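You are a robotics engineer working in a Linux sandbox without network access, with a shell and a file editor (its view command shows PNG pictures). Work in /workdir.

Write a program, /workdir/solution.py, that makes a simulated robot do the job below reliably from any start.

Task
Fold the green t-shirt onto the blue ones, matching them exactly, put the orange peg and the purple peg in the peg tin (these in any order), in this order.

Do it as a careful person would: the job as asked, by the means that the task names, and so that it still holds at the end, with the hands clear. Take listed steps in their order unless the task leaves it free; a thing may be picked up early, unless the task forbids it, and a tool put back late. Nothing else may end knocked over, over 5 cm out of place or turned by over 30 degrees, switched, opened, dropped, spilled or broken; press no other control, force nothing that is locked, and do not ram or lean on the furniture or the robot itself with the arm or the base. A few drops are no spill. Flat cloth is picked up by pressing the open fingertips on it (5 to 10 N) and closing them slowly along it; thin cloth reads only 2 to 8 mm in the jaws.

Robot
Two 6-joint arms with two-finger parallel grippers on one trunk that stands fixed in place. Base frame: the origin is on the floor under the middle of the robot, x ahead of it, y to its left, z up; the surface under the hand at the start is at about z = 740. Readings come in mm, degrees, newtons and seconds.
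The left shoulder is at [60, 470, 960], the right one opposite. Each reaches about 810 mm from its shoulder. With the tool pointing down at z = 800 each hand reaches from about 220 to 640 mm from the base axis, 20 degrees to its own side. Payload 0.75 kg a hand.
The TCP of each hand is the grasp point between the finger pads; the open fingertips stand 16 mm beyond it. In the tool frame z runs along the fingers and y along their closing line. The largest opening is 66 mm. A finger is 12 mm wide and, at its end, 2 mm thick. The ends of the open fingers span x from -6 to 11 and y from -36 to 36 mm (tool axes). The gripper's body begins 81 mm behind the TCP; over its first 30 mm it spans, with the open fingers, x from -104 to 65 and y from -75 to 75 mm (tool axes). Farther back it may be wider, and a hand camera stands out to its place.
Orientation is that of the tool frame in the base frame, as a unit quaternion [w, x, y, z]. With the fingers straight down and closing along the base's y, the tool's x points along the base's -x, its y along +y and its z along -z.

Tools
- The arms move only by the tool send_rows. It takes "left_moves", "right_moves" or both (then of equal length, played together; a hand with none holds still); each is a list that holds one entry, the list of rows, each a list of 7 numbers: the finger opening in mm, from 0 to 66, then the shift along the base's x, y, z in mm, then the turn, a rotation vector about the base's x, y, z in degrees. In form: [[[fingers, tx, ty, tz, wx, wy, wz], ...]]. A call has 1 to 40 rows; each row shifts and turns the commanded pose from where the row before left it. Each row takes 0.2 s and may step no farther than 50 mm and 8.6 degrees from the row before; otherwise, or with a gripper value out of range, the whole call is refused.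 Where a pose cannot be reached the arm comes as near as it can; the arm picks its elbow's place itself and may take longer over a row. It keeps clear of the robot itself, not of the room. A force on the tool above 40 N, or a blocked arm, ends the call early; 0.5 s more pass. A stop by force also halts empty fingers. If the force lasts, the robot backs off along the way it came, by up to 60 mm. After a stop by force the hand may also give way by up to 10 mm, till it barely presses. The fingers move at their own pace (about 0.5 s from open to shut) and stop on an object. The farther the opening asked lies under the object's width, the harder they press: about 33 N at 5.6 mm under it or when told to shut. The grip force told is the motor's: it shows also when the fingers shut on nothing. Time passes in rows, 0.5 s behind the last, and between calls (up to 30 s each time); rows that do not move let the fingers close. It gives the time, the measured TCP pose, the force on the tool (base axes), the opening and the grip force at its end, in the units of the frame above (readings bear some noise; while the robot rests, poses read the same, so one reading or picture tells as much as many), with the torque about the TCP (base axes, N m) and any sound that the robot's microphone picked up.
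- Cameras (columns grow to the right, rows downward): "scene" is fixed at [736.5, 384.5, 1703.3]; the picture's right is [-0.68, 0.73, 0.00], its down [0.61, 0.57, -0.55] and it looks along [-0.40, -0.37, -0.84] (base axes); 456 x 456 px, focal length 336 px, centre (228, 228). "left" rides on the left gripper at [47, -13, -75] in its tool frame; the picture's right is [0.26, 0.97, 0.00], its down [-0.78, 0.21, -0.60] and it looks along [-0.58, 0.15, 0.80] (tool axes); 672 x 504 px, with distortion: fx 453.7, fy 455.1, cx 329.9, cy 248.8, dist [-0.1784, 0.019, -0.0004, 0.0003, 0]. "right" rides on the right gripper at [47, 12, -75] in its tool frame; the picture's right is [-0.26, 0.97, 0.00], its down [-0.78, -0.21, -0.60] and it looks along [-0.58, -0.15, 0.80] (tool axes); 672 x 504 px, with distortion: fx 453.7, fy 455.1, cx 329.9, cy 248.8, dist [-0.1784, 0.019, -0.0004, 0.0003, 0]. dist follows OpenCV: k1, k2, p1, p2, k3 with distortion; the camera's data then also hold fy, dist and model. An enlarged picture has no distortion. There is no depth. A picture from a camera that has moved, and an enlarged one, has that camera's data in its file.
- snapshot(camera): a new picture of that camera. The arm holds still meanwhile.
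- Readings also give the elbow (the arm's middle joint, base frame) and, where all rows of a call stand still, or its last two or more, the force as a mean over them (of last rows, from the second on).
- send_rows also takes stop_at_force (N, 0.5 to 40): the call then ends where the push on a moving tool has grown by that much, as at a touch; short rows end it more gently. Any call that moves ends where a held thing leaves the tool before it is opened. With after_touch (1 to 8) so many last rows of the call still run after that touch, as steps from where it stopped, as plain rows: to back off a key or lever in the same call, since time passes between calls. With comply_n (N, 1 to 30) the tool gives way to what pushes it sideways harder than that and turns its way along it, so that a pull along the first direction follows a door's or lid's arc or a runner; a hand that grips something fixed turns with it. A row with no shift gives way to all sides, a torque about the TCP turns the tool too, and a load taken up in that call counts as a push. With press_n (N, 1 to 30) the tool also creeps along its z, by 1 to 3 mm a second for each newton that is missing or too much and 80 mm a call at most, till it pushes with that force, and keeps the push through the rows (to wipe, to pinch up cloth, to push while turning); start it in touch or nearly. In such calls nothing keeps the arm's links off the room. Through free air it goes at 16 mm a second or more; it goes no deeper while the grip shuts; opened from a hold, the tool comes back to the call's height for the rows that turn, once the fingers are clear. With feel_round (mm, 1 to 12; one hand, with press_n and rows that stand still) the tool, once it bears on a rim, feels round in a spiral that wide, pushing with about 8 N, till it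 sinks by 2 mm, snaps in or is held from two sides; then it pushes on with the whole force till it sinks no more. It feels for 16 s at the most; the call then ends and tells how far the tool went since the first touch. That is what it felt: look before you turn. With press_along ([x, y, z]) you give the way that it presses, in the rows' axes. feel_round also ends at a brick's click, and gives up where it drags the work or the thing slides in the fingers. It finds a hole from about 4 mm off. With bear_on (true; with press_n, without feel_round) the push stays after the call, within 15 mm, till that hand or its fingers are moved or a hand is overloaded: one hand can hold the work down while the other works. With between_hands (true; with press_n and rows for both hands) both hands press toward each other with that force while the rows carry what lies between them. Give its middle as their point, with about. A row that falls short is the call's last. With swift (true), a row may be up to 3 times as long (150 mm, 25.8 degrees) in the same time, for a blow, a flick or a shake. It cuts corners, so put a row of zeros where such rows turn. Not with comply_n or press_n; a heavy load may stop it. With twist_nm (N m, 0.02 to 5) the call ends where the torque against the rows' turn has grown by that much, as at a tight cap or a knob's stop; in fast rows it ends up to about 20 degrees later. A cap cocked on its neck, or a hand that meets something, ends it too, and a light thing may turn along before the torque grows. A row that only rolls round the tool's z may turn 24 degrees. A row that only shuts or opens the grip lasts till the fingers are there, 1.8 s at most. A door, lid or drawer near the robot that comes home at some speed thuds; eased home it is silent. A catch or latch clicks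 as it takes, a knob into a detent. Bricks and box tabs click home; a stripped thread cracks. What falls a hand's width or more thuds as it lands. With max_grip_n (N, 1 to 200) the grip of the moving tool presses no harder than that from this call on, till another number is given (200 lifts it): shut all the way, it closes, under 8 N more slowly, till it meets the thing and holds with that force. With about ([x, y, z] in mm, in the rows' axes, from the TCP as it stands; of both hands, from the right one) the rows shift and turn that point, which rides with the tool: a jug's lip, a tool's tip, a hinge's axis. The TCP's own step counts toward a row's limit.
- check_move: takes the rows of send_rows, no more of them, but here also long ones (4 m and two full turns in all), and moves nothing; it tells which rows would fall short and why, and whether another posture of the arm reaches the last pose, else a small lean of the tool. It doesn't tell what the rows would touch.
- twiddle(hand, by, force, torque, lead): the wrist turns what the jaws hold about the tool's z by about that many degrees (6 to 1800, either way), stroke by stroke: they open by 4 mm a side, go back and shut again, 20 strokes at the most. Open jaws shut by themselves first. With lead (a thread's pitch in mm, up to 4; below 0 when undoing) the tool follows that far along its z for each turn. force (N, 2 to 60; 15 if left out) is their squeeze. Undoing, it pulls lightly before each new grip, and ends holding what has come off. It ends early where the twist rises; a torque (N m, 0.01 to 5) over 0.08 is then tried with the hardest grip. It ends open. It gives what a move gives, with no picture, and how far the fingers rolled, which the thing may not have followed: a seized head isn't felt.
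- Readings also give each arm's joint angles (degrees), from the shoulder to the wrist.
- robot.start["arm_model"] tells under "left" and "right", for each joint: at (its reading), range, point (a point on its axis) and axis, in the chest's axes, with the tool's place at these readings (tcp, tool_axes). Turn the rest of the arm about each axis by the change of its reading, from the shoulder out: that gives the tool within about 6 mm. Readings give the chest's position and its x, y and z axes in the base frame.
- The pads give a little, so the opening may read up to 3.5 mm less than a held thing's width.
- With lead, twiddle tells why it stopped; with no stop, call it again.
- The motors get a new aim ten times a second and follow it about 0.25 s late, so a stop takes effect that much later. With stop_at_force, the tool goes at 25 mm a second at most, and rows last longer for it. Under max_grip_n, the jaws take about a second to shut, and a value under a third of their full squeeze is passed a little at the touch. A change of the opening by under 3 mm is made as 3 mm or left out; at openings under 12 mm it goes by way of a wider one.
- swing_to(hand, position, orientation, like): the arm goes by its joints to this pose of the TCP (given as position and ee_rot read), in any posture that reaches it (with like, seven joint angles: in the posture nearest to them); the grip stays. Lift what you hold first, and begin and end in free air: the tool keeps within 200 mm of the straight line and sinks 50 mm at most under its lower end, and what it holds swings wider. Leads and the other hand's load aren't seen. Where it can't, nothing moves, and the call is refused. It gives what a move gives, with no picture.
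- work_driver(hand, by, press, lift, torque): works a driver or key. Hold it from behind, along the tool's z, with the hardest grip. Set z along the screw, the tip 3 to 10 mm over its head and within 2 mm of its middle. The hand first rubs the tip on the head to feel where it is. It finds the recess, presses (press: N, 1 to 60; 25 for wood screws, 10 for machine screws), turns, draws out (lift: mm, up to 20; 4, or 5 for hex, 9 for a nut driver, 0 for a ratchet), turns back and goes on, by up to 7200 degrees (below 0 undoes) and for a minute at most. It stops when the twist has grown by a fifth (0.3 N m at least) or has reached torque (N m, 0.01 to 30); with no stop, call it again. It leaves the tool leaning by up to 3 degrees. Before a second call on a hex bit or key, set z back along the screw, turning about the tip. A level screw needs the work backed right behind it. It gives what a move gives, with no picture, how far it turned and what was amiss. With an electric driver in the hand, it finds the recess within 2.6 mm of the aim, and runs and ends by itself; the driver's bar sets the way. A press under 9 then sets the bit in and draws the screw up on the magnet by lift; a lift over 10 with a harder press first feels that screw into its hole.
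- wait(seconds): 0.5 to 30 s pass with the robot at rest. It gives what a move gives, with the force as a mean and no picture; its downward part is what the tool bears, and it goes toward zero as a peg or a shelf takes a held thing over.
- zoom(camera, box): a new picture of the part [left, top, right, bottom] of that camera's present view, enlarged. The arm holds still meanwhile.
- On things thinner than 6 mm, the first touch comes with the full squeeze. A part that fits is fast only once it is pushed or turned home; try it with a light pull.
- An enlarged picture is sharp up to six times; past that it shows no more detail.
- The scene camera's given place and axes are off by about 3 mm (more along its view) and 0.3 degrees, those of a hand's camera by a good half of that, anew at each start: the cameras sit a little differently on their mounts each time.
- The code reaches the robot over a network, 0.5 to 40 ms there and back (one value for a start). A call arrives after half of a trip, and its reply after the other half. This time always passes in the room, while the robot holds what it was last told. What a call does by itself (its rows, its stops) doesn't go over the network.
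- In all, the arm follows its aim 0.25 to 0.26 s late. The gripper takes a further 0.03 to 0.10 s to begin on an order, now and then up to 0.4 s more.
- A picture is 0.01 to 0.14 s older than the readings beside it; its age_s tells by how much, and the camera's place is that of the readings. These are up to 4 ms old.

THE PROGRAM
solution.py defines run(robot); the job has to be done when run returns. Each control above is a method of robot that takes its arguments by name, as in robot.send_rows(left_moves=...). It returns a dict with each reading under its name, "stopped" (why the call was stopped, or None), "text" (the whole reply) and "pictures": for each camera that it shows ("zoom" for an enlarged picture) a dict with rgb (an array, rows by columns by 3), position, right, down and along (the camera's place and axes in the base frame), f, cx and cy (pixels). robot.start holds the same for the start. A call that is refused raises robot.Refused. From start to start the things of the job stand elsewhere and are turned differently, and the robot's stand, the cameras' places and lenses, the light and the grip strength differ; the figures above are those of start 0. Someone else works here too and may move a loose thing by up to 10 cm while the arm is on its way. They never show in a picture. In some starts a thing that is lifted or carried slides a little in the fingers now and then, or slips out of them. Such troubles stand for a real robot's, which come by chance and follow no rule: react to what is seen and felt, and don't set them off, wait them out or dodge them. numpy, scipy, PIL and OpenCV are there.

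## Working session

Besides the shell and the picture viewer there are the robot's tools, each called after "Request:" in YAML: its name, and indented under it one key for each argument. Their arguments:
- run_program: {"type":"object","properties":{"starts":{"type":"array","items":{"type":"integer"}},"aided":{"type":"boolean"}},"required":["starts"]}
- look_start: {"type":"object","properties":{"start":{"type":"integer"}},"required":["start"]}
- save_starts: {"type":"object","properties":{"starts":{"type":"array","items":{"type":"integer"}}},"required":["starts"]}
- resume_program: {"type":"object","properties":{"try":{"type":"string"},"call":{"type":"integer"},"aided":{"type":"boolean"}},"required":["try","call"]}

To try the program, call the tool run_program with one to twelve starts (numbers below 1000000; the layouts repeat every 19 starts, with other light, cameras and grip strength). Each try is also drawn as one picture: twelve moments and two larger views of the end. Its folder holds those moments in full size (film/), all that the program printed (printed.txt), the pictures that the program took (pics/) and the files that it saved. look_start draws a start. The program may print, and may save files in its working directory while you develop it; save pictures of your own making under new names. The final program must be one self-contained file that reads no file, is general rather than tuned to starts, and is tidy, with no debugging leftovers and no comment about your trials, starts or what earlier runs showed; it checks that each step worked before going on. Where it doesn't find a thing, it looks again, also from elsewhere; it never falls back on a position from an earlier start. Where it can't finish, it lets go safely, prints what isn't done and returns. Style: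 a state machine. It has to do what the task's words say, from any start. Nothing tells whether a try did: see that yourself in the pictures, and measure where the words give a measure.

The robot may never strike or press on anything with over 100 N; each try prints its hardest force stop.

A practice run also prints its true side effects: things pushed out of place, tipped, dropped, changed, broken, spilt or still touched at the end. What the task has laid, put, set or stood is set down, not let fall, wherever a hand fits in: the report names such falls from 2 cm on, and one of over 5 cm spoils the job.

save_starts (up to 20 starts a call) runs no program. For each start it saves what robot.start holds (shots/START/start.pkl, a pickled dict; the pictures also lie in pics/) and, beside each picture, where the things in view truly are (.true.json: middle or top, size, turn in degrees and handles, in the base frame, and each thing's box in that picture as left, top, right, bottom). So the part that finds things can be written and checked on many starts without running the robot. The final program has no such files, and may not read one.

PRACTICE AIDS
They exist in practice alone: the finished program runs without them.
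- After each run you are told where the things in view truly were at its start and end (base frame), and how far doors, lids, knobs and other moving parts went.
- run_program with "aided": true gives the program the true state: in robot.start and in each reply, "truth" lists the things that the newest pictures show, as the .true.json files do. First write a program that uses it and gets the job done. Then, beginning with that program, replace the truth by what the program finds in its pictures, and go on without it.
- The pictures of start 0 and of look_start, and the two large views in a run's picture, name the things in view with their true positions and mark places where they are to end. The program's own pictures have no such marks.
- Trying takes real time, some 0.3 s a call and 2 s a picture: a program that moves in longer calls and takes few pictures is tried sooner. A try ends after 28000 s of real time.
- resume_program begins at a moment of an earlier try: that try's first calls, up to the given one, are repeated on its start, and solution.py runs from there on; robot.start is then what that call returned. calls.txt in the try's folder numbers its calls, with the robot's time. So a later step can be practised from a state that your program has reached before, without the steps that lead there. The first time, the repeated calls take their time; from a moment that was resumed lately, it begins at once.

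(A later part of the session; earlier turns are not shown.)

View /workdir/pics/v.png

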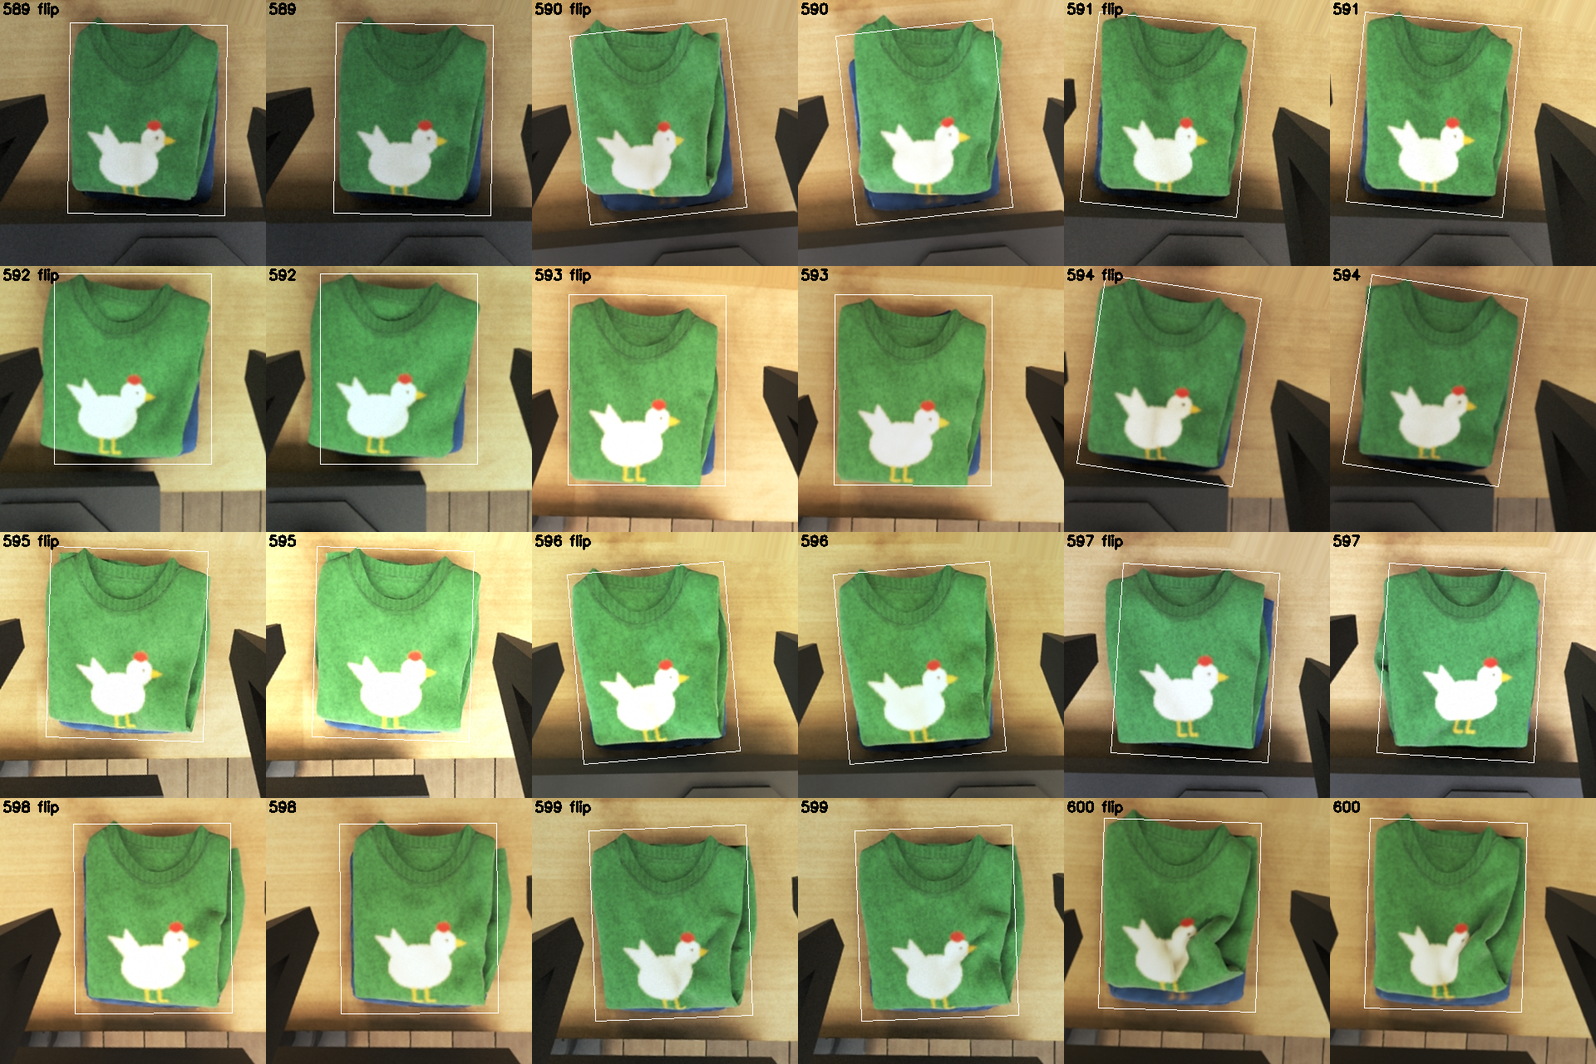

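```bash
cd /workdir; wc -l dev/*.py solution.py
```

```text
    42 dev/cal.py
    82 dev/design.py
     1 dev/e.py
    18 dev/endm.py
    63 dev/fake.py
  1412 dev/final_a.py
    14 dev/flip.py
    25 dev/hemo.py
    21 dev/hemw.py
   133 dev/hook.py
    31 dev/judge.py
    25 dev/kin.py
    18 dev/land.py
    14 dev/lay.py
   267 dev/lib.py
     8 dev/lib0.py
  1412 dev/main.py
    13 dev/multi.py
    15 dev/off.py
   100 dev/p1_base.py
   354 dev/p2_see.py
   333 dev/p3_move.py
   625 dev/p4_job.py
     6 dev/peek.py
    37 dev/probe.py
    33 dev/recal.py
     7 dev/rs.py
    11 dev/sep.py
    20 dev/seq.py
     8 dev/show.py
    16 dev/stg.py
    22 dev/strips.py
    18 dev/tidy.py
    34 dev/view.py
    11 dev/vv.py
    14 dev/wid.py
  1412 solution.py
  6675 total
```

```bash
cd /workdir; cat dev/p4_job.py
```

```text
# ---------------------------------------------------------------- the job

PEGS = ("orange", "purple")
SHIRT_REGION = (150, 760, -480, 320)
STRIP_REGION = (160, 720, -480, 200)
PILE_REGION = (150, 600, -760, -220)
TIN_REGION = (360, 800, -700, -180)
PEG_REGIONS = ((150, 720, -160, 580), (150, 760, -720, -100))
# Looks at the open shirt: at which (u, v), with what roll and lean of the hand, leaning which way.
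CALIBRATION_LOOKS = ((260, 170, -90, 35, -60), (360, 180, -45, 20, 30), (40, 150, 0, 50, -90),
                     (360, 180, 45, 20, 0), (360, 180, 45, 50, -60))

FOLDING_PLACES = ((208, -2), (204, 10), (202, 22))  # of the shirt: both hands reach every fold
SLEEVE_GRIPS = ((336, 228), (328, 223), (320, 218))  # (u, v) near a sleeve's end
SLEEVE_OPENING = 42.0
SIDE_CREASE = 92.0   # v of the side folds
LOOSE_CORNER = 100.0  # v beyond which a corner of the hem has not rolled in
HEM_CREASE = 212.0   # u about which the hem half turns
HEM_LANDING = -7.0   # v at which its middle is laid
STACK_BITE = 44.0    # how far in from its side the folded shirt is taken
STACK_GRIP = 127.0   # and how far from its fold
STACK_LEAN = 34.0
STACK_DRAW = np.array([-11.0, -25.0])  # for the cloth that the turn takes up and the arm's lag
STACK_SKEW = -3.0    # for the collar that trails
# The turn onto the pile: share of the way across, height of the fingertips, lean of the hand.
STACK_ARC = ((0.04, 49, -35), (0.16, 87, -30), (0.32, 112, -15), (0.5, 126, 0), (0.66, 138, 15),
             (0.8, 146, 28), (0.9, 124, 38), (0.96, 92, 46), (1, 68, 50))
MOST_STROKES = 3     # to smooth the stack
NEAT = 25.0          # how far an edge of the folded shirt may lie from the pile's
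CLOTH, BOTH_HALVES, PEG_WIDTH = 0.6, 6.3, 9.0  # the least that the jaws read on each

RELAY = spot(340, 0)          # both hands reach a peg that lies here
TIN_APPROACH = spot(520, -150)  # from here on the way to the tin is clear of the pile
PEG_CARRY = 38.0


class State(Enum):
    CALIBRATE = auto()
    INSPECT = auto()
    CLEAR_PEGS = auto()
    CENTRE_SHIRT = auto()
    FOLD_RIGHT = auto()
    FOLD_LEFT = auto()
    TUCK_CORNER = auto()
    FOLD_HEM = auto()
    BRING_ALONGSIDE = auto()
    STACK = auto()
    CHECK_STACK = auto()
    SMOOTH_STACK = auto()
    FETCH_PEG = auto()
    STOW_PEG = auto()
    CHECK_TIN = auto()
    WITHDRAW = auto()
    DONE = auto()


AFTER_STAGE = ((OPEN, State.CLEAR_PEGS), (ONE_SIDE, State.FOLD_LEFT), (STRIP, State.TUCK_CORNER),
               (PACKET, State.BRING_ALONGSIDE))
# Where the job is taken up after a move was stopped; from other states, at INSPECT.
AFTER_STOP = {State.CALIBRATE: State.CALIBRATE, State.STACK: State.CHECK_STACK,
              State.CHECK_STACK: State.CHECK_STACK, State.SMOOTH_STACK: State.CHECK_STACK,
              State.FETCH_PEG: State.FETCH_PEG, State.STOW_PEG: State.CHECK_TIN,
              State.CHECK_TIN: State.CHECK_TIN, State.WITHDRAW: State.WITHDRAW}
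MOST_VISITS = {State.INSPECT: 30, State.CLEAR_PEGS: 20, State.CENTRE_SHIRT: 14,
               State.TUCK_CORNER: 8, State.BRING_ALONGSIDE: 12, State.CHECK_STACK: 16,
               State.FETCH_PEG: 30, State.STOW_PEG: 14, State.CHECK_TIN: 16}  # of other states, 5


class Job:
    """The state machine. Each state's method does one step and names the next state."""

    def __init__(self, robot):
        self.rig = Rig(robot)
        self.visits = Counter()
        self.attempt = 0
        self.expected = [(OPEN, SHIRT_REGION)]  # stages the shirt may be at, the likeliest first
        self.shirt = self.pile = self.tin = self.doubted_tin = self.peg = None
        self.extent = None  # of the folded shirt: its least and greatest (u, v)
        self.stroke = None  # over the stack: where to press and how far to draw, as (u, v)
        self.slides = 0
        self.stacked = False
        self.pegs_left = list(PEGS)

    def run(self, state=State.CALIBRATE):
        while state is not State.DONE:
            self.visits[state] += 1
            self.attempt = self.visits[state]
            if self.attempt > MOST_VISITS.get(state, 5):
                raise Trouble(f"the step {state.name} does not succeed")
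            try:
                state = getattr(self, state.name.lower())()
            except Stopped:
                self.let_go()
                state = AFTER_STOP.get(state, State.INSPECT)

    def undone(self):
        shirt = [] if self.stacked else ["folding the green t-shirt neatly onto the blue ones"]
        return shirt + [f"putting the {colour} peg in the tin" for colour in self.pegs_left]

    def let_go(self):
        """Set down what the hands hold, open them and draw them clear."""
        for hand, arm in self.rig.arm.items():
            if arm.holds(CLOTH):
                with suppress(Stopped):
                    self.rig.move(hand, Step(rows=25), press=3)
            if arm.tip[2] < TABLE + 150:
                back = arm.tip + arm.turn.apply([0, 0, -35])
                with suppress(Stopped):
                    self.rig.move(hand, Step(arm.tip, opening=np.clip(arm.width, 24, 66)), Step())
                with suppress(Stopped):
                    self.rig.move(hand, Step(back, stride=15), Step(back + 80 * UP))

    def withdraw(self):
        self.rig.park(TIN_REGION)
        return State.DONE

    # ---- finding things

    def views(self, region, height):
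        """Views of a region: from the scene camera, then from a hand that looks down on it."""
        self.rig.park(region)
        yield self.rig.scene_view(region, height)
        x, y = np.mean(region[:2]), np.mean(region[2:])
        hand = "left" if y > 0 else "right"
        side, quarter = SIDE[hand], (region[3] - region[2]) / 4
        for across in (0, quarter, -quarter):
            tip = spot(np.clip(x - 110, 310, 450), side * max(side * (y + across), 20), 250)
            self.rig.travel(hand, tip, fingers_down(0, 18, 180), opening=66)
            yield self.rig.hand_view(hand, region, height)

    def find(self, name, see, regions, height):
        for region in regions:
            for view in self.views(region, height):
                found = see(view)
                if found is not None:
                    return found
        raise Trouble(f"the {name} is not to be seen")

    def find_shirt(self, stage, region):
        return self.find("shirt", lambda view: see_shirt(view, stage), [region, SHIRT_REGION],
                         np.mean(stage.heights))

    def find_peg(self, colour):
        return self.find(colour + " peg", lambda view: see_peg(view, colour), PEG_REGIONS, 8)

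    def find_tin(self):
        """The tin, its u pointing to the robot's right."""
        tin = self.find("tin", see_tin, [TIN_REGION], 30)
        return Frame(tin.x, tin.y, wrap(tin.yaw + 70, 180) - 70)

    def calibrate(self):
        """Learn how the arms' readings and the scene camera are off, by looking at the shirt."""
        def from_scene():
            self.rig.park(SHIRT_REGION)
            view = self.rig.scene_view(SHIRT_REGION, 3)
            return None, None, view.eye, rays_to_rim(view, 90)

        frame = self.find_shirt(OPEN, SHIRT_REGION).frame
        sightings = [from_scene()]
        for u, v, roll, lean, toward in CALIBRATION_LOOKS:
            routes = {}
            for hand, side in SIDE.items():
                point = frame.at(u, side * v)
                heading = self.rig.arm[hand].heading(point)
                turn = fingers_down(heading + side * roll, lean, heading + side * toward)
                tip = point + turn.apply(FINGERTIPS - CAMERA - 270 * CLEAR_SIGHT)
                routes[hand] = self.rig.route(hand, tip, turn, opening=66)
            self.rig.play(routes, settle=True)
            for hand, arm in self.rig.arm.items():
                view = self.rig.hand_view(hand, SHIRT_REGION, 3)
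                sightings.append((hand, arm.joints, view.eye, rays_to_rim(view, 60)))
        sightings.append(from_scene())
        agreed = self.rig.calibrate([s for s in sightings if len(s[-1]) > 20], frame)
        return State.INSPECT if agreed or self.attempt >= 3 else State.CALIBRATE

    def inspect(self):
        """See how far the folding has got, and go on from there."""
        seen = []
        for stage, region in self.expected:
            shirt = see_shirt(next(self.views(region, np.mean(stage.heights))), stage)
            seen += [shirt] if shirt else []
            if shirt and shirt.share > 0.92:
                break
        self.shirt = max(seen or [self.find_shirt(*self.expected[0])], key=lambda s: s.share)
        if self.shirt.share < 0.55 or np.any(self.shirt.widths > 140):
            raise Trouble("the shirt does not lie as it should")
        return next(state for stage, state in AFTER_STAGE if stage is self.shirt.stage)

    # ---- making room

    def room_by_tin(self, frame, grip=SLEEVE_GRIPS[0]):
        """How far the outer finger keeps from the tin's rim when it takes the right sleeve."""
        finger = [(grip[0] + u, -grip[1] - SLEEVE_OPENING - v)
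                  for u in (-18, 0, 18) for v in (0, 25)]
        return from_polygon(frame.to_base(finger), self.tin.to_base(TIN.outline))[0].min()

    def pull_needed(self):
        """The shift that brings the open shirt within reach of both hands and clear of the tin."""
        frame = self.shirt.frame
        for x, y in FOLDING_PLACES:
            pull = np.array([x - frame.x, y - frame.at(SLEEVE_GRIPS[0][0], 0)[1], 0])
            if self.room_by_tin(frame.shifted(pull)) > 15:
                break
        roomy = self.room_by_tin(frame, SLEEVE_GRIPS[-1]) > 10 or np.linalg.norm(pull) < 8
        return np.zeros(3) if roomy and abs(pull[0]) < 13 and -16 < pull[1] < 16 else pull

    def room_for(self, peg):
        """How far a peg lies from where the shirt is pulled and its left sleeve taken."""
        pull = self.pull_needed()
        points = peg.to_base([(u, 0) for u in (-44, -22, 0, 22, 44)])
        gaps = [from_polygon(points, self.shirt.outline() + t * pull[:2])[0].min()
                for t in np.linspace(0, 1, 6)]
        u, v = SLEEVE_GRIPS[0]
        finger = self.shirt.frame.at(u, v + SLEEVE_OPENING + 4) + pull
        return min(*gaps, np.linalg.norm(points - finger[:2], axis=1).min() - 12)

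    def free_place(self, peg, other):
        """The nearest place for a peg that is clear of the shirt and of the other peg."""
        places = [Frame(x, y, peg.yaw) for x in range(300, 580, 30) for y in range(240, 540, 30)]
        places = [p for p in places if self.room_for(p) > 60 and not p.near(other, 125, 180)]
        if not places:
            raise Trouble("there is no room to set a peg aside")
        return min(places, key=lambda p: np.hypot(p.x - peg.x, p.y - peg.y)).at(0, 0)

    def clear_pegs(self):
        """Set aside a peg that lies in the way of the folding."""
        pegs = {colour: self.find_peg(colour) for colour in PEGS}
        self.tin = self.find_tin()
        for colour, peg in pegs.items():
            if self.room_for(peg) < 24:
                other = next(p for c, p in pegs.items() if c != colour)
                place = self.free_place(peg, other)
                obstacles = [self.shirt.outline(), other.to_base(PEG.outline)]
                if self.pick_peg("left", colour, peg, obstacles):
                    self.set_peg("left", place)
                return State.INSPECT
        return State.CENTRE_SHIRT

    def centre_shirt(self):
        """Slide the shirt by its leading part, under the fingertips of one hand."""
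        pull = self.pull_needed()
        length = np.linalg.norm(pull)
        if length == 0 or (self.attempt > 4 and length < 30):
            return State.FOLD_RIGHT
        start = self.shirt.frame.at(SHIRT_MIDDLE, 0) + 130 * pull / length
        hand = "left" if start[1] > -70 else "right"
        arm = self.rig.arm[hand]
        self.rig.travel(hand, start + 45 * UP, fingers_down(arm.heading(start)), opening=50)
        self.touch_down(hand, start)
        self.rig.move(hand, Step(arm.aim + pull * (1 + 6 / length), stride=14), press=5)
        self.rig.move(hand, Step(np.r_[arm.tip[:2], TABLE + 60], stride=20))
        return State.INSPECT

    # ---- handling cloth

    def touch_down(self, hand, tip, force=6):
        self.rig.move(hand, Step(tip + 20 * UP, stride=20), Step(tip + 7 * UP, rows=2))
        self.rig.move(hand, Step(rows=5), press=force)

    def pinch(self, hand, grip, inward, turn, opening, bite=None, thickness=0.0, least=CLOTH):
        """Pin the cloth at grip with one finger and sweep its edge up with the other.

        A close look first corrects the place: by the outline, or by the edge lying bite outside.
        Returns where the grip was made, or None if the edge wasn't there or the jaws read too thin.
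        """
        arm, across = self.rig.arm[hand], turn.apply([0, 1, 0])
        back = across * np.sign(across @ way(inward)) * (-1, -1, 1)
        hover = grip + back * opening / 2 + thickness / 2 * UP
        self.rig.travel(hand, hover + 65 * UP, turn, opening)
        self.rig.move(hand, Step(hover + 40 * UP, rows=2), settle=True)
        view = self.rig.hand_view(hand, around(hover, 65 + 1.25 * thickness), 5 + thickness / 3)
        shift = (see_shift(view, self.shirt.outline()) if bite is None
                 else see_edge(view, grip - bite * way(inward), inward))
        if shift is not None:
            grip = grip + shift
        elif self.attempt == 1:
            return None
        self.touch_down(hand, grip + back * opening / 2)
        closing = arm.aim + max(arm.push - 12, 0) * arm.give() * UP - back * (opening - 13) / 2
        with suppress(Stopped):
            self.rig.move(hand, Step(closing, opening=13, rows=3),
                          Step(closing - 6.5 * back * (1, 1, 0), opening=0), Step(rows=2),
                          press=None if back[2] > 0.25 else 6)
        if arm.holds(least, 14):
            return grip
        outside = arm.tip - (bite or 0) * way(inward)
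        self.rig.move(hand, Step(arm.tip + 2 * UP), Step(opening=25), Step(),
                      Step(outside + 20 * UP, stride=15), Step(outside + 90 * UP))
        return None

    def lay_over(self, hand, grip, reach, rise, forward):
        """Carry pinched cloth inward over the shirt in an arc, and let go of it."""
        arm, yaw = self.rig.arm[hand], self.shirt.frame.yaw
        inward, ahead = way(yaw - SIDE[hand] * 90), way(yaw)
        arc = []
        for angle in np.radians(np.arange(22.5, 181, 22.5)):
            done = (1 - np.cos(angle)) / 2
            arc.append(Step(grip + (5 + reach * done) * inward + forward * done ** 2 * ahead
                            + (4 + 28 * done + rise * np.sin(angle)) * UP, stride=25))
        self.rig.move(hand, *arc)
        back = max(forward, 0)
        beyond = arm.aim + 22 * inward - 0.4 * back * ahead
        self.rig.move(hand, Step(opening=35), Step(), Step(beyond, stride=15),
                      Step(beyond + 70 * UP - 1.5 * back * way(arm.heading(beyond))))
< truncated lines 305-337 >
..., 45, -10)
        return State.INSPECT

    def fold_hem(self):
        """Take both edges near the hem and turn that half over like a page, rolling the wrists."""
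        frame = self.shirt.frame
        self.expected = [(PACKET, around(frame.at(SHIRT_LENGTH - FOLDED_LENGTH / 2, 0), 180)),
                         (STRIP, STRIP_REGION)]
        nearest = min(frame.at(0, v)[0] for v in (-70, 70))
        u = max(40, BODY_FRONT + 60 - nearest)
        first_pitch = np.clip((BODY_FRONT + 90 - nearest - u) / 2, 0, 15)
        bite = 26 if self.attempt == 1 else 33

        def turn(hand, lean, done):
            pitch = first_pitch - (first_pitch + 12) * done
            return tilt(pitch, frame.yaw + 180) * fingers_down(
                frame.yaw + SIDE[hand] * (190 * done - 12), lean, frame.yaw - SIDE[hand] * 90)

        grips = {}
        for hand in ("right", "left"):
            inward = frame.yaw - SIDE[hand] * 90
            edge = frame.at(u, SIDE[hand] * self.shirt.half_width(u))
            grip = self.pinch(hand, edge + bite * way(inward), inward, turn(hand, 5, 0),
                              opening=bite + 21, bite=bite)
            if grip is None:
                self.release_edges(grips)
                return State.INSPECT
            grips[hand] = grip - 5 * way(inward)
            lifted = grips[hand] + 16 * UP + 6 * way(frame.yaw)
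            self.rig.move(hand, Step(lifted, turn(hand, 48, 0), rows=9))
        radius = HEM_CREASE - u
        astray = frame.to_own(sum(grips.values()) / 2)[1] - HEM_LANDING
        arcs = {hand: [] for hand in grips}
        for angle in range(15, 181, 15):
            done, rise = angle / 180, np.sin(np.radians(angle))
            shift = ((6 * (1 - done) + radius * (1 - np.cos(np.radians(angle)))) * way(frame.yaw)
                     - astray * done * way(frame.yaw + 90)
                     + (16 + 19 * done + 0.65 * radius * rise) * UP)
            for hand, grip in grips.items():
                arcs[hand].append(Step(grip + shift, turn(hand, 48 + 32 * rise, done)))
        try:
            self.rig.play(arcs)
        except Stopped:
            tip = self.rig.arm["right"].tip
            reached = np.argmin([np.linalg.norm(step.tip - tip) for step in arcs["right"]])
            self.rig.play({hand: arc[reached::-1] for hand, arc in arcs.items()})
        self.release_edges(grips)
        return State.INSPECT

    def release_edges(self, hands):
        paths = {}
        for hand in hands:
            place, out = self.rig.arm[hand].aim, way(self.shirt.frame.yaw + SIDE[hand] * 85)
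            paths[hand] = [Step(opening=24), Step(), Step(place + 45 * out + 18 * UP, stride=15),
                           Step(place + 80 * out + 90 * UP)]
        if paths:
            self.rig.play(paths)

    def bring_alongside(self):
        """Slide the folded shirt under the fingertips to the pile's side."""
        self.pile = self.find("pile", see_pile, [PILE_REGION], 25)
        if self.shirt.frame.near(self.pile, FOLDED_WIDTH + 90, 180):
            self.pile = see_pile(self.rig.overhead_view("right", self.pile, 30)) or self.pile
            view = self.rig.overhead_view("right", self.shirt.frame, 20)
            self.shirt = see_shirt(view, PACKET) or self.shirt
            self.extent = see_extent(view, self.shirt.frame)
        frame, arm = self.shirt.frame, self.rig.arm["right"]
        start, goal = frame.at(0, 0), self.pile.at(0, FOLDED_WIDTH + 15)
        goal[0] = max(goal[0], BODY_FRONT + FOLDED_LENGTH / 2 + 12)
        angle, length = self.pile.yaw - frame.yaw, np.linalg.norm(goal - start)
        self.expected = [(PACKET, around((start + goal) / 2, 180 + length / 2))]
        alongside = length < 22 + 3 * self.slides and abs(angle) < 6 + self.slides
        if alongside and self.extent is not None:
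            return State.STACK
        self.slides += 1
        yaw = arm.heading(start) - angle / 2
        self.rig.travel("right", start + 70 * UP, fingers_down(yaw), opening=66)
        self.touch_down("right", start + 12 * UP, force=8)
        level, steps = (arm.aim[2] - TABLE) * UP, []
        end = goal + level + 12 * (goal - start) / length
        if start[0] > end[0] + 60:
            steps = [Step(spot(end[0] + 30, max(start[1] - 80, end[1])) + level, stride=15)]
        self.rig.move("right", *steps, Step(end, fingers_down(yaw + angle), stride=15), press=8)
        self.rig.move("right", Step(np.r_[arm.tip[:2], TABLE + 80], stride=20))
        self.expected = [(PACKET, around(goal, 180))]
        return State.INSPECT

    def stack(self):
        """Take the folded shirt by its far side and turn it over onto the pile like a page."""
        shirt, frame, pile, arm = self.shirt, self.shirt.frame, self.pile, self.rig.arm["right"]
        fold, half = self.extent[0, 0], np.ptp(self.extent[:, 1]) / 2
        bite = STACK_BITE + 3 * min(self.attempt - 1, 2)
        if self.pinch("right", frame.at(fold + STACK_GRIP, shirt.widths[0] - bite), frame.yaw - 90,
                      fingers_down(frame.yaw, STACK_LEAN, frame.yaw - 90), 66, bite, thickness=40,
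                      least=BOTH_HALVES if self.attempt < 3 else CLOTH) is None:
            return State.INSPECT
        start = pile.to_own(arm.aim)
        end = STACK_DRAW + (self.fold_on_pile() + frame.to_own(arm.tip)[0] - fold, bite - half)
        arc = []
        for done, height, lean in STACK_ARC:
            place = start + (end - start) * (min(done / 0.66, 1), done)
            yaw = pile.yaw + STACK_SKEW * done
            arc.append(Step(pile.at(*place, height), fingers_down(yaw, lean, yaw + 90), stride=16))
        self.rig.move("right", *arc[:-1], settle=True)
        self.rig.move("right", arc[-1])
        back = arm.aim_turn.apply([0, 0, -1])
        self.rig.move("right", Step(opening=24), Step(),
                      Step(arm.aim + 55 * back - 15 * UP, stride=15),
                      Step(arm.aim + 80 * back + 60 * UP))
        return State.CHECK_STACK

    def fold_on_pile(self):
        """The u at which the fold is to lie: the shirt centred, unless it might touch the trunk."""
        gap = max(self.pile.x - FOLDED_LENGTH / 2 - BODY_FRONT, 0)
        inset = 9 + 1.3 * abs(self.pile.yaw) - gap / 2
        return max(-np.ptp(self.extent[:, 0]) / 2, inset - FOLDED_LENGTH / 2)

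    def next_stroke(self, showing):
        """The stroke that the stack needs most, or None.

        The first flattens the side that was held. Drawn to that side, the shirt follows by about
        half the way, and its upper half a little farther, covering what shows of the lower.
        """
        middle, (fold, side) = self.extent.mean(0), self.extent[0]
        wanted = max(3 * (showing - 8), min(2 * middle[1], showing + 8), 0)
        across = min(wanted, np.clip(2 * (middle[1] + 10), 0, 28))
        along = self.fold_on_pile() - fold
        if self.visits[State.SMOOTH_STACK] == 0 or across > 12:
            return (-20, side + showing + 30), (0, -across)
        if abs(along) > 13:
            return middle + (np.copysign(50, along), 0), (along + np.copysign(6, along), 0)
        return None

    def check_stack(self):
        """Measure from above how the green shirt lies on the blue ones."""
        view = self.rig.overhead_view("right", self.pile, 55)
        pile = see_pile_again(view, self.pile)
        extent = see_extent(view, pile)
        if extent is None or np.any(np.abs(extent.mean(0)) > FOLDED / 2):
            return State.INSPECT
        self.pile, self.extent = pile, extent
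        self.stroke = self.next_stroke(see_lower_half(view, pile))
        if self.stroke and self.visits[State.SMOOTH_STACK] < MOST_STROKES:
            return State.SMOOTH_STACK
        off = np.abs(np.abs(extent) - FOLDED / 2).max()
        if off > 2 * NEAT:
            raise Trouble(f"the green shirt lies {off:.0f} mm off an edge of the pile")
        self.stacked = off <= NEAT
        return State.FETCH_PEG

    def smooth_stack(self):
        """Press the open fingertips on the stack, one behind the other, and draw it a little."""
        (start, draw), pile, arm = self.stroke, self.pile, self.rig.arm["right"]
        side = np.sign(wrap(pile.yaw + 180 - arm.heading(pile.at(0, 0))))
        turn = fingers_down(pile.yaw + 90 * side)
        self.rig.travel("right", pile.at(*start, 115), turn, opening=66)
        self.touch_down("right", pile.at(*start, 50), force=4)
        self.rig.move("right", Step(arm.aim + pile.at(*draw) - pile.at(0, 0), stride=6), press=4)
        self.rig.move("right", Step(np.r_[arm.tip[:2], TABLE + 115], stride=20))
        return State.CHECK_STACK

    # ---- handling pegs

    def peg_grip(self, hand, peg, obstacles):
        """Where along a peg, and with what turn, the hand takes it with most room."""
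        def room(along):
            fingers = peg.to_base([(along, v) for v in (-24, 24)])
            gaps = [from_polygon(fingers, outline)[0].min() for outline in obstacles]
            return min(*gaps, peg.at(along, 0)[0] - BODY_FRONT - 35, 20) - abs(along) / 10

        tip = peg.at(max((0, -10, 10, -20, 20), key=room), 0, 3)
        heading = self.rig.arm[hand].heading(tip)
        yaw = heading + wrap(peg.yaw - heading, 180)
        turns = [fingers_down(yaw, lean, 180) for lean in (0, 8, 16, 24)]
        return tip, next((turn for turn in turns if clears_body(tip, turn)), turns[-1])

    def pick_peg(self, hand, colour, peg, obstacles=()):
        """Take a peg up off the table. False if it is no longer there or was missed."""
        arm = self.rig.arm[hand]
        for _ in range(4):
            tip, turn = self.peg_grip(hand, peg, obstacles)
            self.rig.travel(hand, tip + 75 * UP, turn, opening=46)
            self.rig.move(hand, Step(tip + 50 * UP, rows=2), settle=True)
            expected, peg = peg, see_peg(self.rig.hand_view(hand, around(tip, 150), 8), colour)
            if peg is None:
                return False
            if peg.near(expected, 20, 15):
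                break
        tip, turn = self.peg_grip(hand, peg, obstacles)
        self.rig.move(hand, Step(tip + 30 * UP, turn, rows=2))
        self.touch_down(hand, tip, force=3)
        tip[2] = arm.tip[2] + 4
        slant = abs(arm.turn.apply([0, 1, 0])[2])
        self.rig.move(hand, Step(tip, rows=2), Step(tip - 12 * slant * UP, opening=22, rows=2),
                      Step(opening=0), Step())
        if arm.holds(PEG_WIDTH):
            clear = np.r_[max(tip[0], BODY_FRONT + 90), tip[1:]]
            self.rig.move(hand, Step(tip + 12 * UP, rows=2), Step(clear + 12 * UP, stride=20),
                          Step(clear + PEG_CARRY * UP, rows=2))
        if arm.holds(PEG_WIDTH):
            return True
        self.rig.move(hand, Step(opening=46), Step(arm.aim + 70 * UP))
        return False

    def set_peg(self, hand, place):
        """Carry the peg low to a place on the table and set it down there."""
        arm = self.rig.arm[hand]
        legs = 1 + int(np.linalg.norm(place - arm.aim) / 200)
        for waypoint in np.linspace(arm.aim, place + PEG_CARRY * UP, legs + 1)[1:]:
            self.rig.move(hand, Step(waypoint, stride=30), settle=True)
        if arm.holds(PEG_WIDTH):
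            self.touch_down(hand, place + 5 * UP, force=3)
        self.release_peg(hand)

    def release_peg(self, hand):
        arm = self.rig.arm[hand]
        level = np.r_[arm.aim[:2], arm.tip[2]]
        self.rig.move(hand, Step(level), Step(opening=22), Step(level + 25 * UP, rows=2),
                      Step(level + 85 * UP, stride=30))

    def fetch_peg(self):
        """Bring the next peg to where the right hand reaches it."""
        pegs = {colour: self.find_peg(colour) for colour in self.pegs_left}
        reach = {colour: np.linalg.norm((peg.at(0, 0) - self.rig.arm["right"].shoulder)[:2])
                 for colour, peg in pegs.items()}
        self.pegs_left.sort(key=reach.get)
        colour, *others = self.pegs_left
        self.peg = colour, pegs[colour], [pegs[other].to_base(PEG.outline) for other in others]
        if reach[colour] < 590 or pegs[colour].y < 0:
            return State.STOW_PEG
        if self.pick_peg("left", *self.peg):
            self.set_peg("left", RELAY)
        return State.FETCH_PEG

    def stow_peg(self):
        """Set the next peg down in the tin, lengthwise, each peg on its own side."""
        colour, peg, obstacles = self.peg
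        arm, across = self.rig.arm["right"], 10 if len(self.pegs_left) > 1 else -10
        self.tin = tin = self.find_tin()
        if not self.pick_peg("right", colour, peg, obstacles + [tin.to_base(TIN.outline)]):
            return State.FETCH_PEG
        if arm.aim[1] > TIN_APPROACH[1]:
            self.rig.travel("right", TIN_APPROACH + PEG_CARRY * UP, fingers_down(tin.yaw),
                            height=PEG_CARRY)
        self.rig.travel("right", tin.at(-52, across, 72), fingers_down(tin.yaw), height=72)
        seen = see_tin_again(self.rig.hand_view("right", around(tin.at(0, 0), 130), TIN.high), tin)
        if seen is None and not (self.doubted_tin and self.doubted_tin.near(tin, 8, 5)):
            self.doubted_tin = tin
            return self.take_peg_back()
        self.tin = tin = seen or tin
        self.rig.move("right", Step(tin.at(0, across, 76), fingers_down(tin.yaw), stride=20),
                      Step(tin.at(0, across, 60), rows=3), settle=True)
        self.rig.move("right", Step(rows=20), press=3)
        if arm.tip[2] > TABLE + 32:
            return self.take_peg_back()
        self.release_peg("right")
        return State.CHECK_TIN

    def take_peg_back(self):
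        """Lay the peg down on the free table, to look again with empty hands."""
        self.rig.move("right", Step(np.r_[self.rig.arm["right"].aim[:2], TABLE + 76], stride=20),
                      Step(TIN_APPROACH + 76 * UP), Step(TIN_APPROACH + PEG_CARRY * UP))
        self.set_peg("right", TIN_APPROACH)
        return State.FETCH_PEG

    def check_tin(self):
        """Look into the tin, and count what is not seen in it as still to be put there."""
        for _ in range(2):
            turn = fingers_down(self.tin.yaw)
            self.rig.travel("right", self.tin.at(-55, 0, 150), turn, opening=66)
            view = self.rig.hand_view("right", around(self.tin.at(0, 0), 130), TIN.high)
            tin = see_tin_again(view, self.tin)
            if tin is not None:
                break
            self.tin = self.find_tin()
        self.pegs_left = [c for c in self.pegs_left if not see_in_tin(view, tin or self.tin, c)]
        return State.FETCH_PEG if self.pegs_left else State.WITHDRAW


def run(robot):
    job = Job(robot)
    try:
        job.run()
    except (Trouble, robot.Refused) as trouble:
        print(f"Stopped because {trouble}.")
        with suppress(Trouble, robot.Refused):
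            job.let_go()
    for step in job.undone():
        print(f"Not done: {step}.")
```

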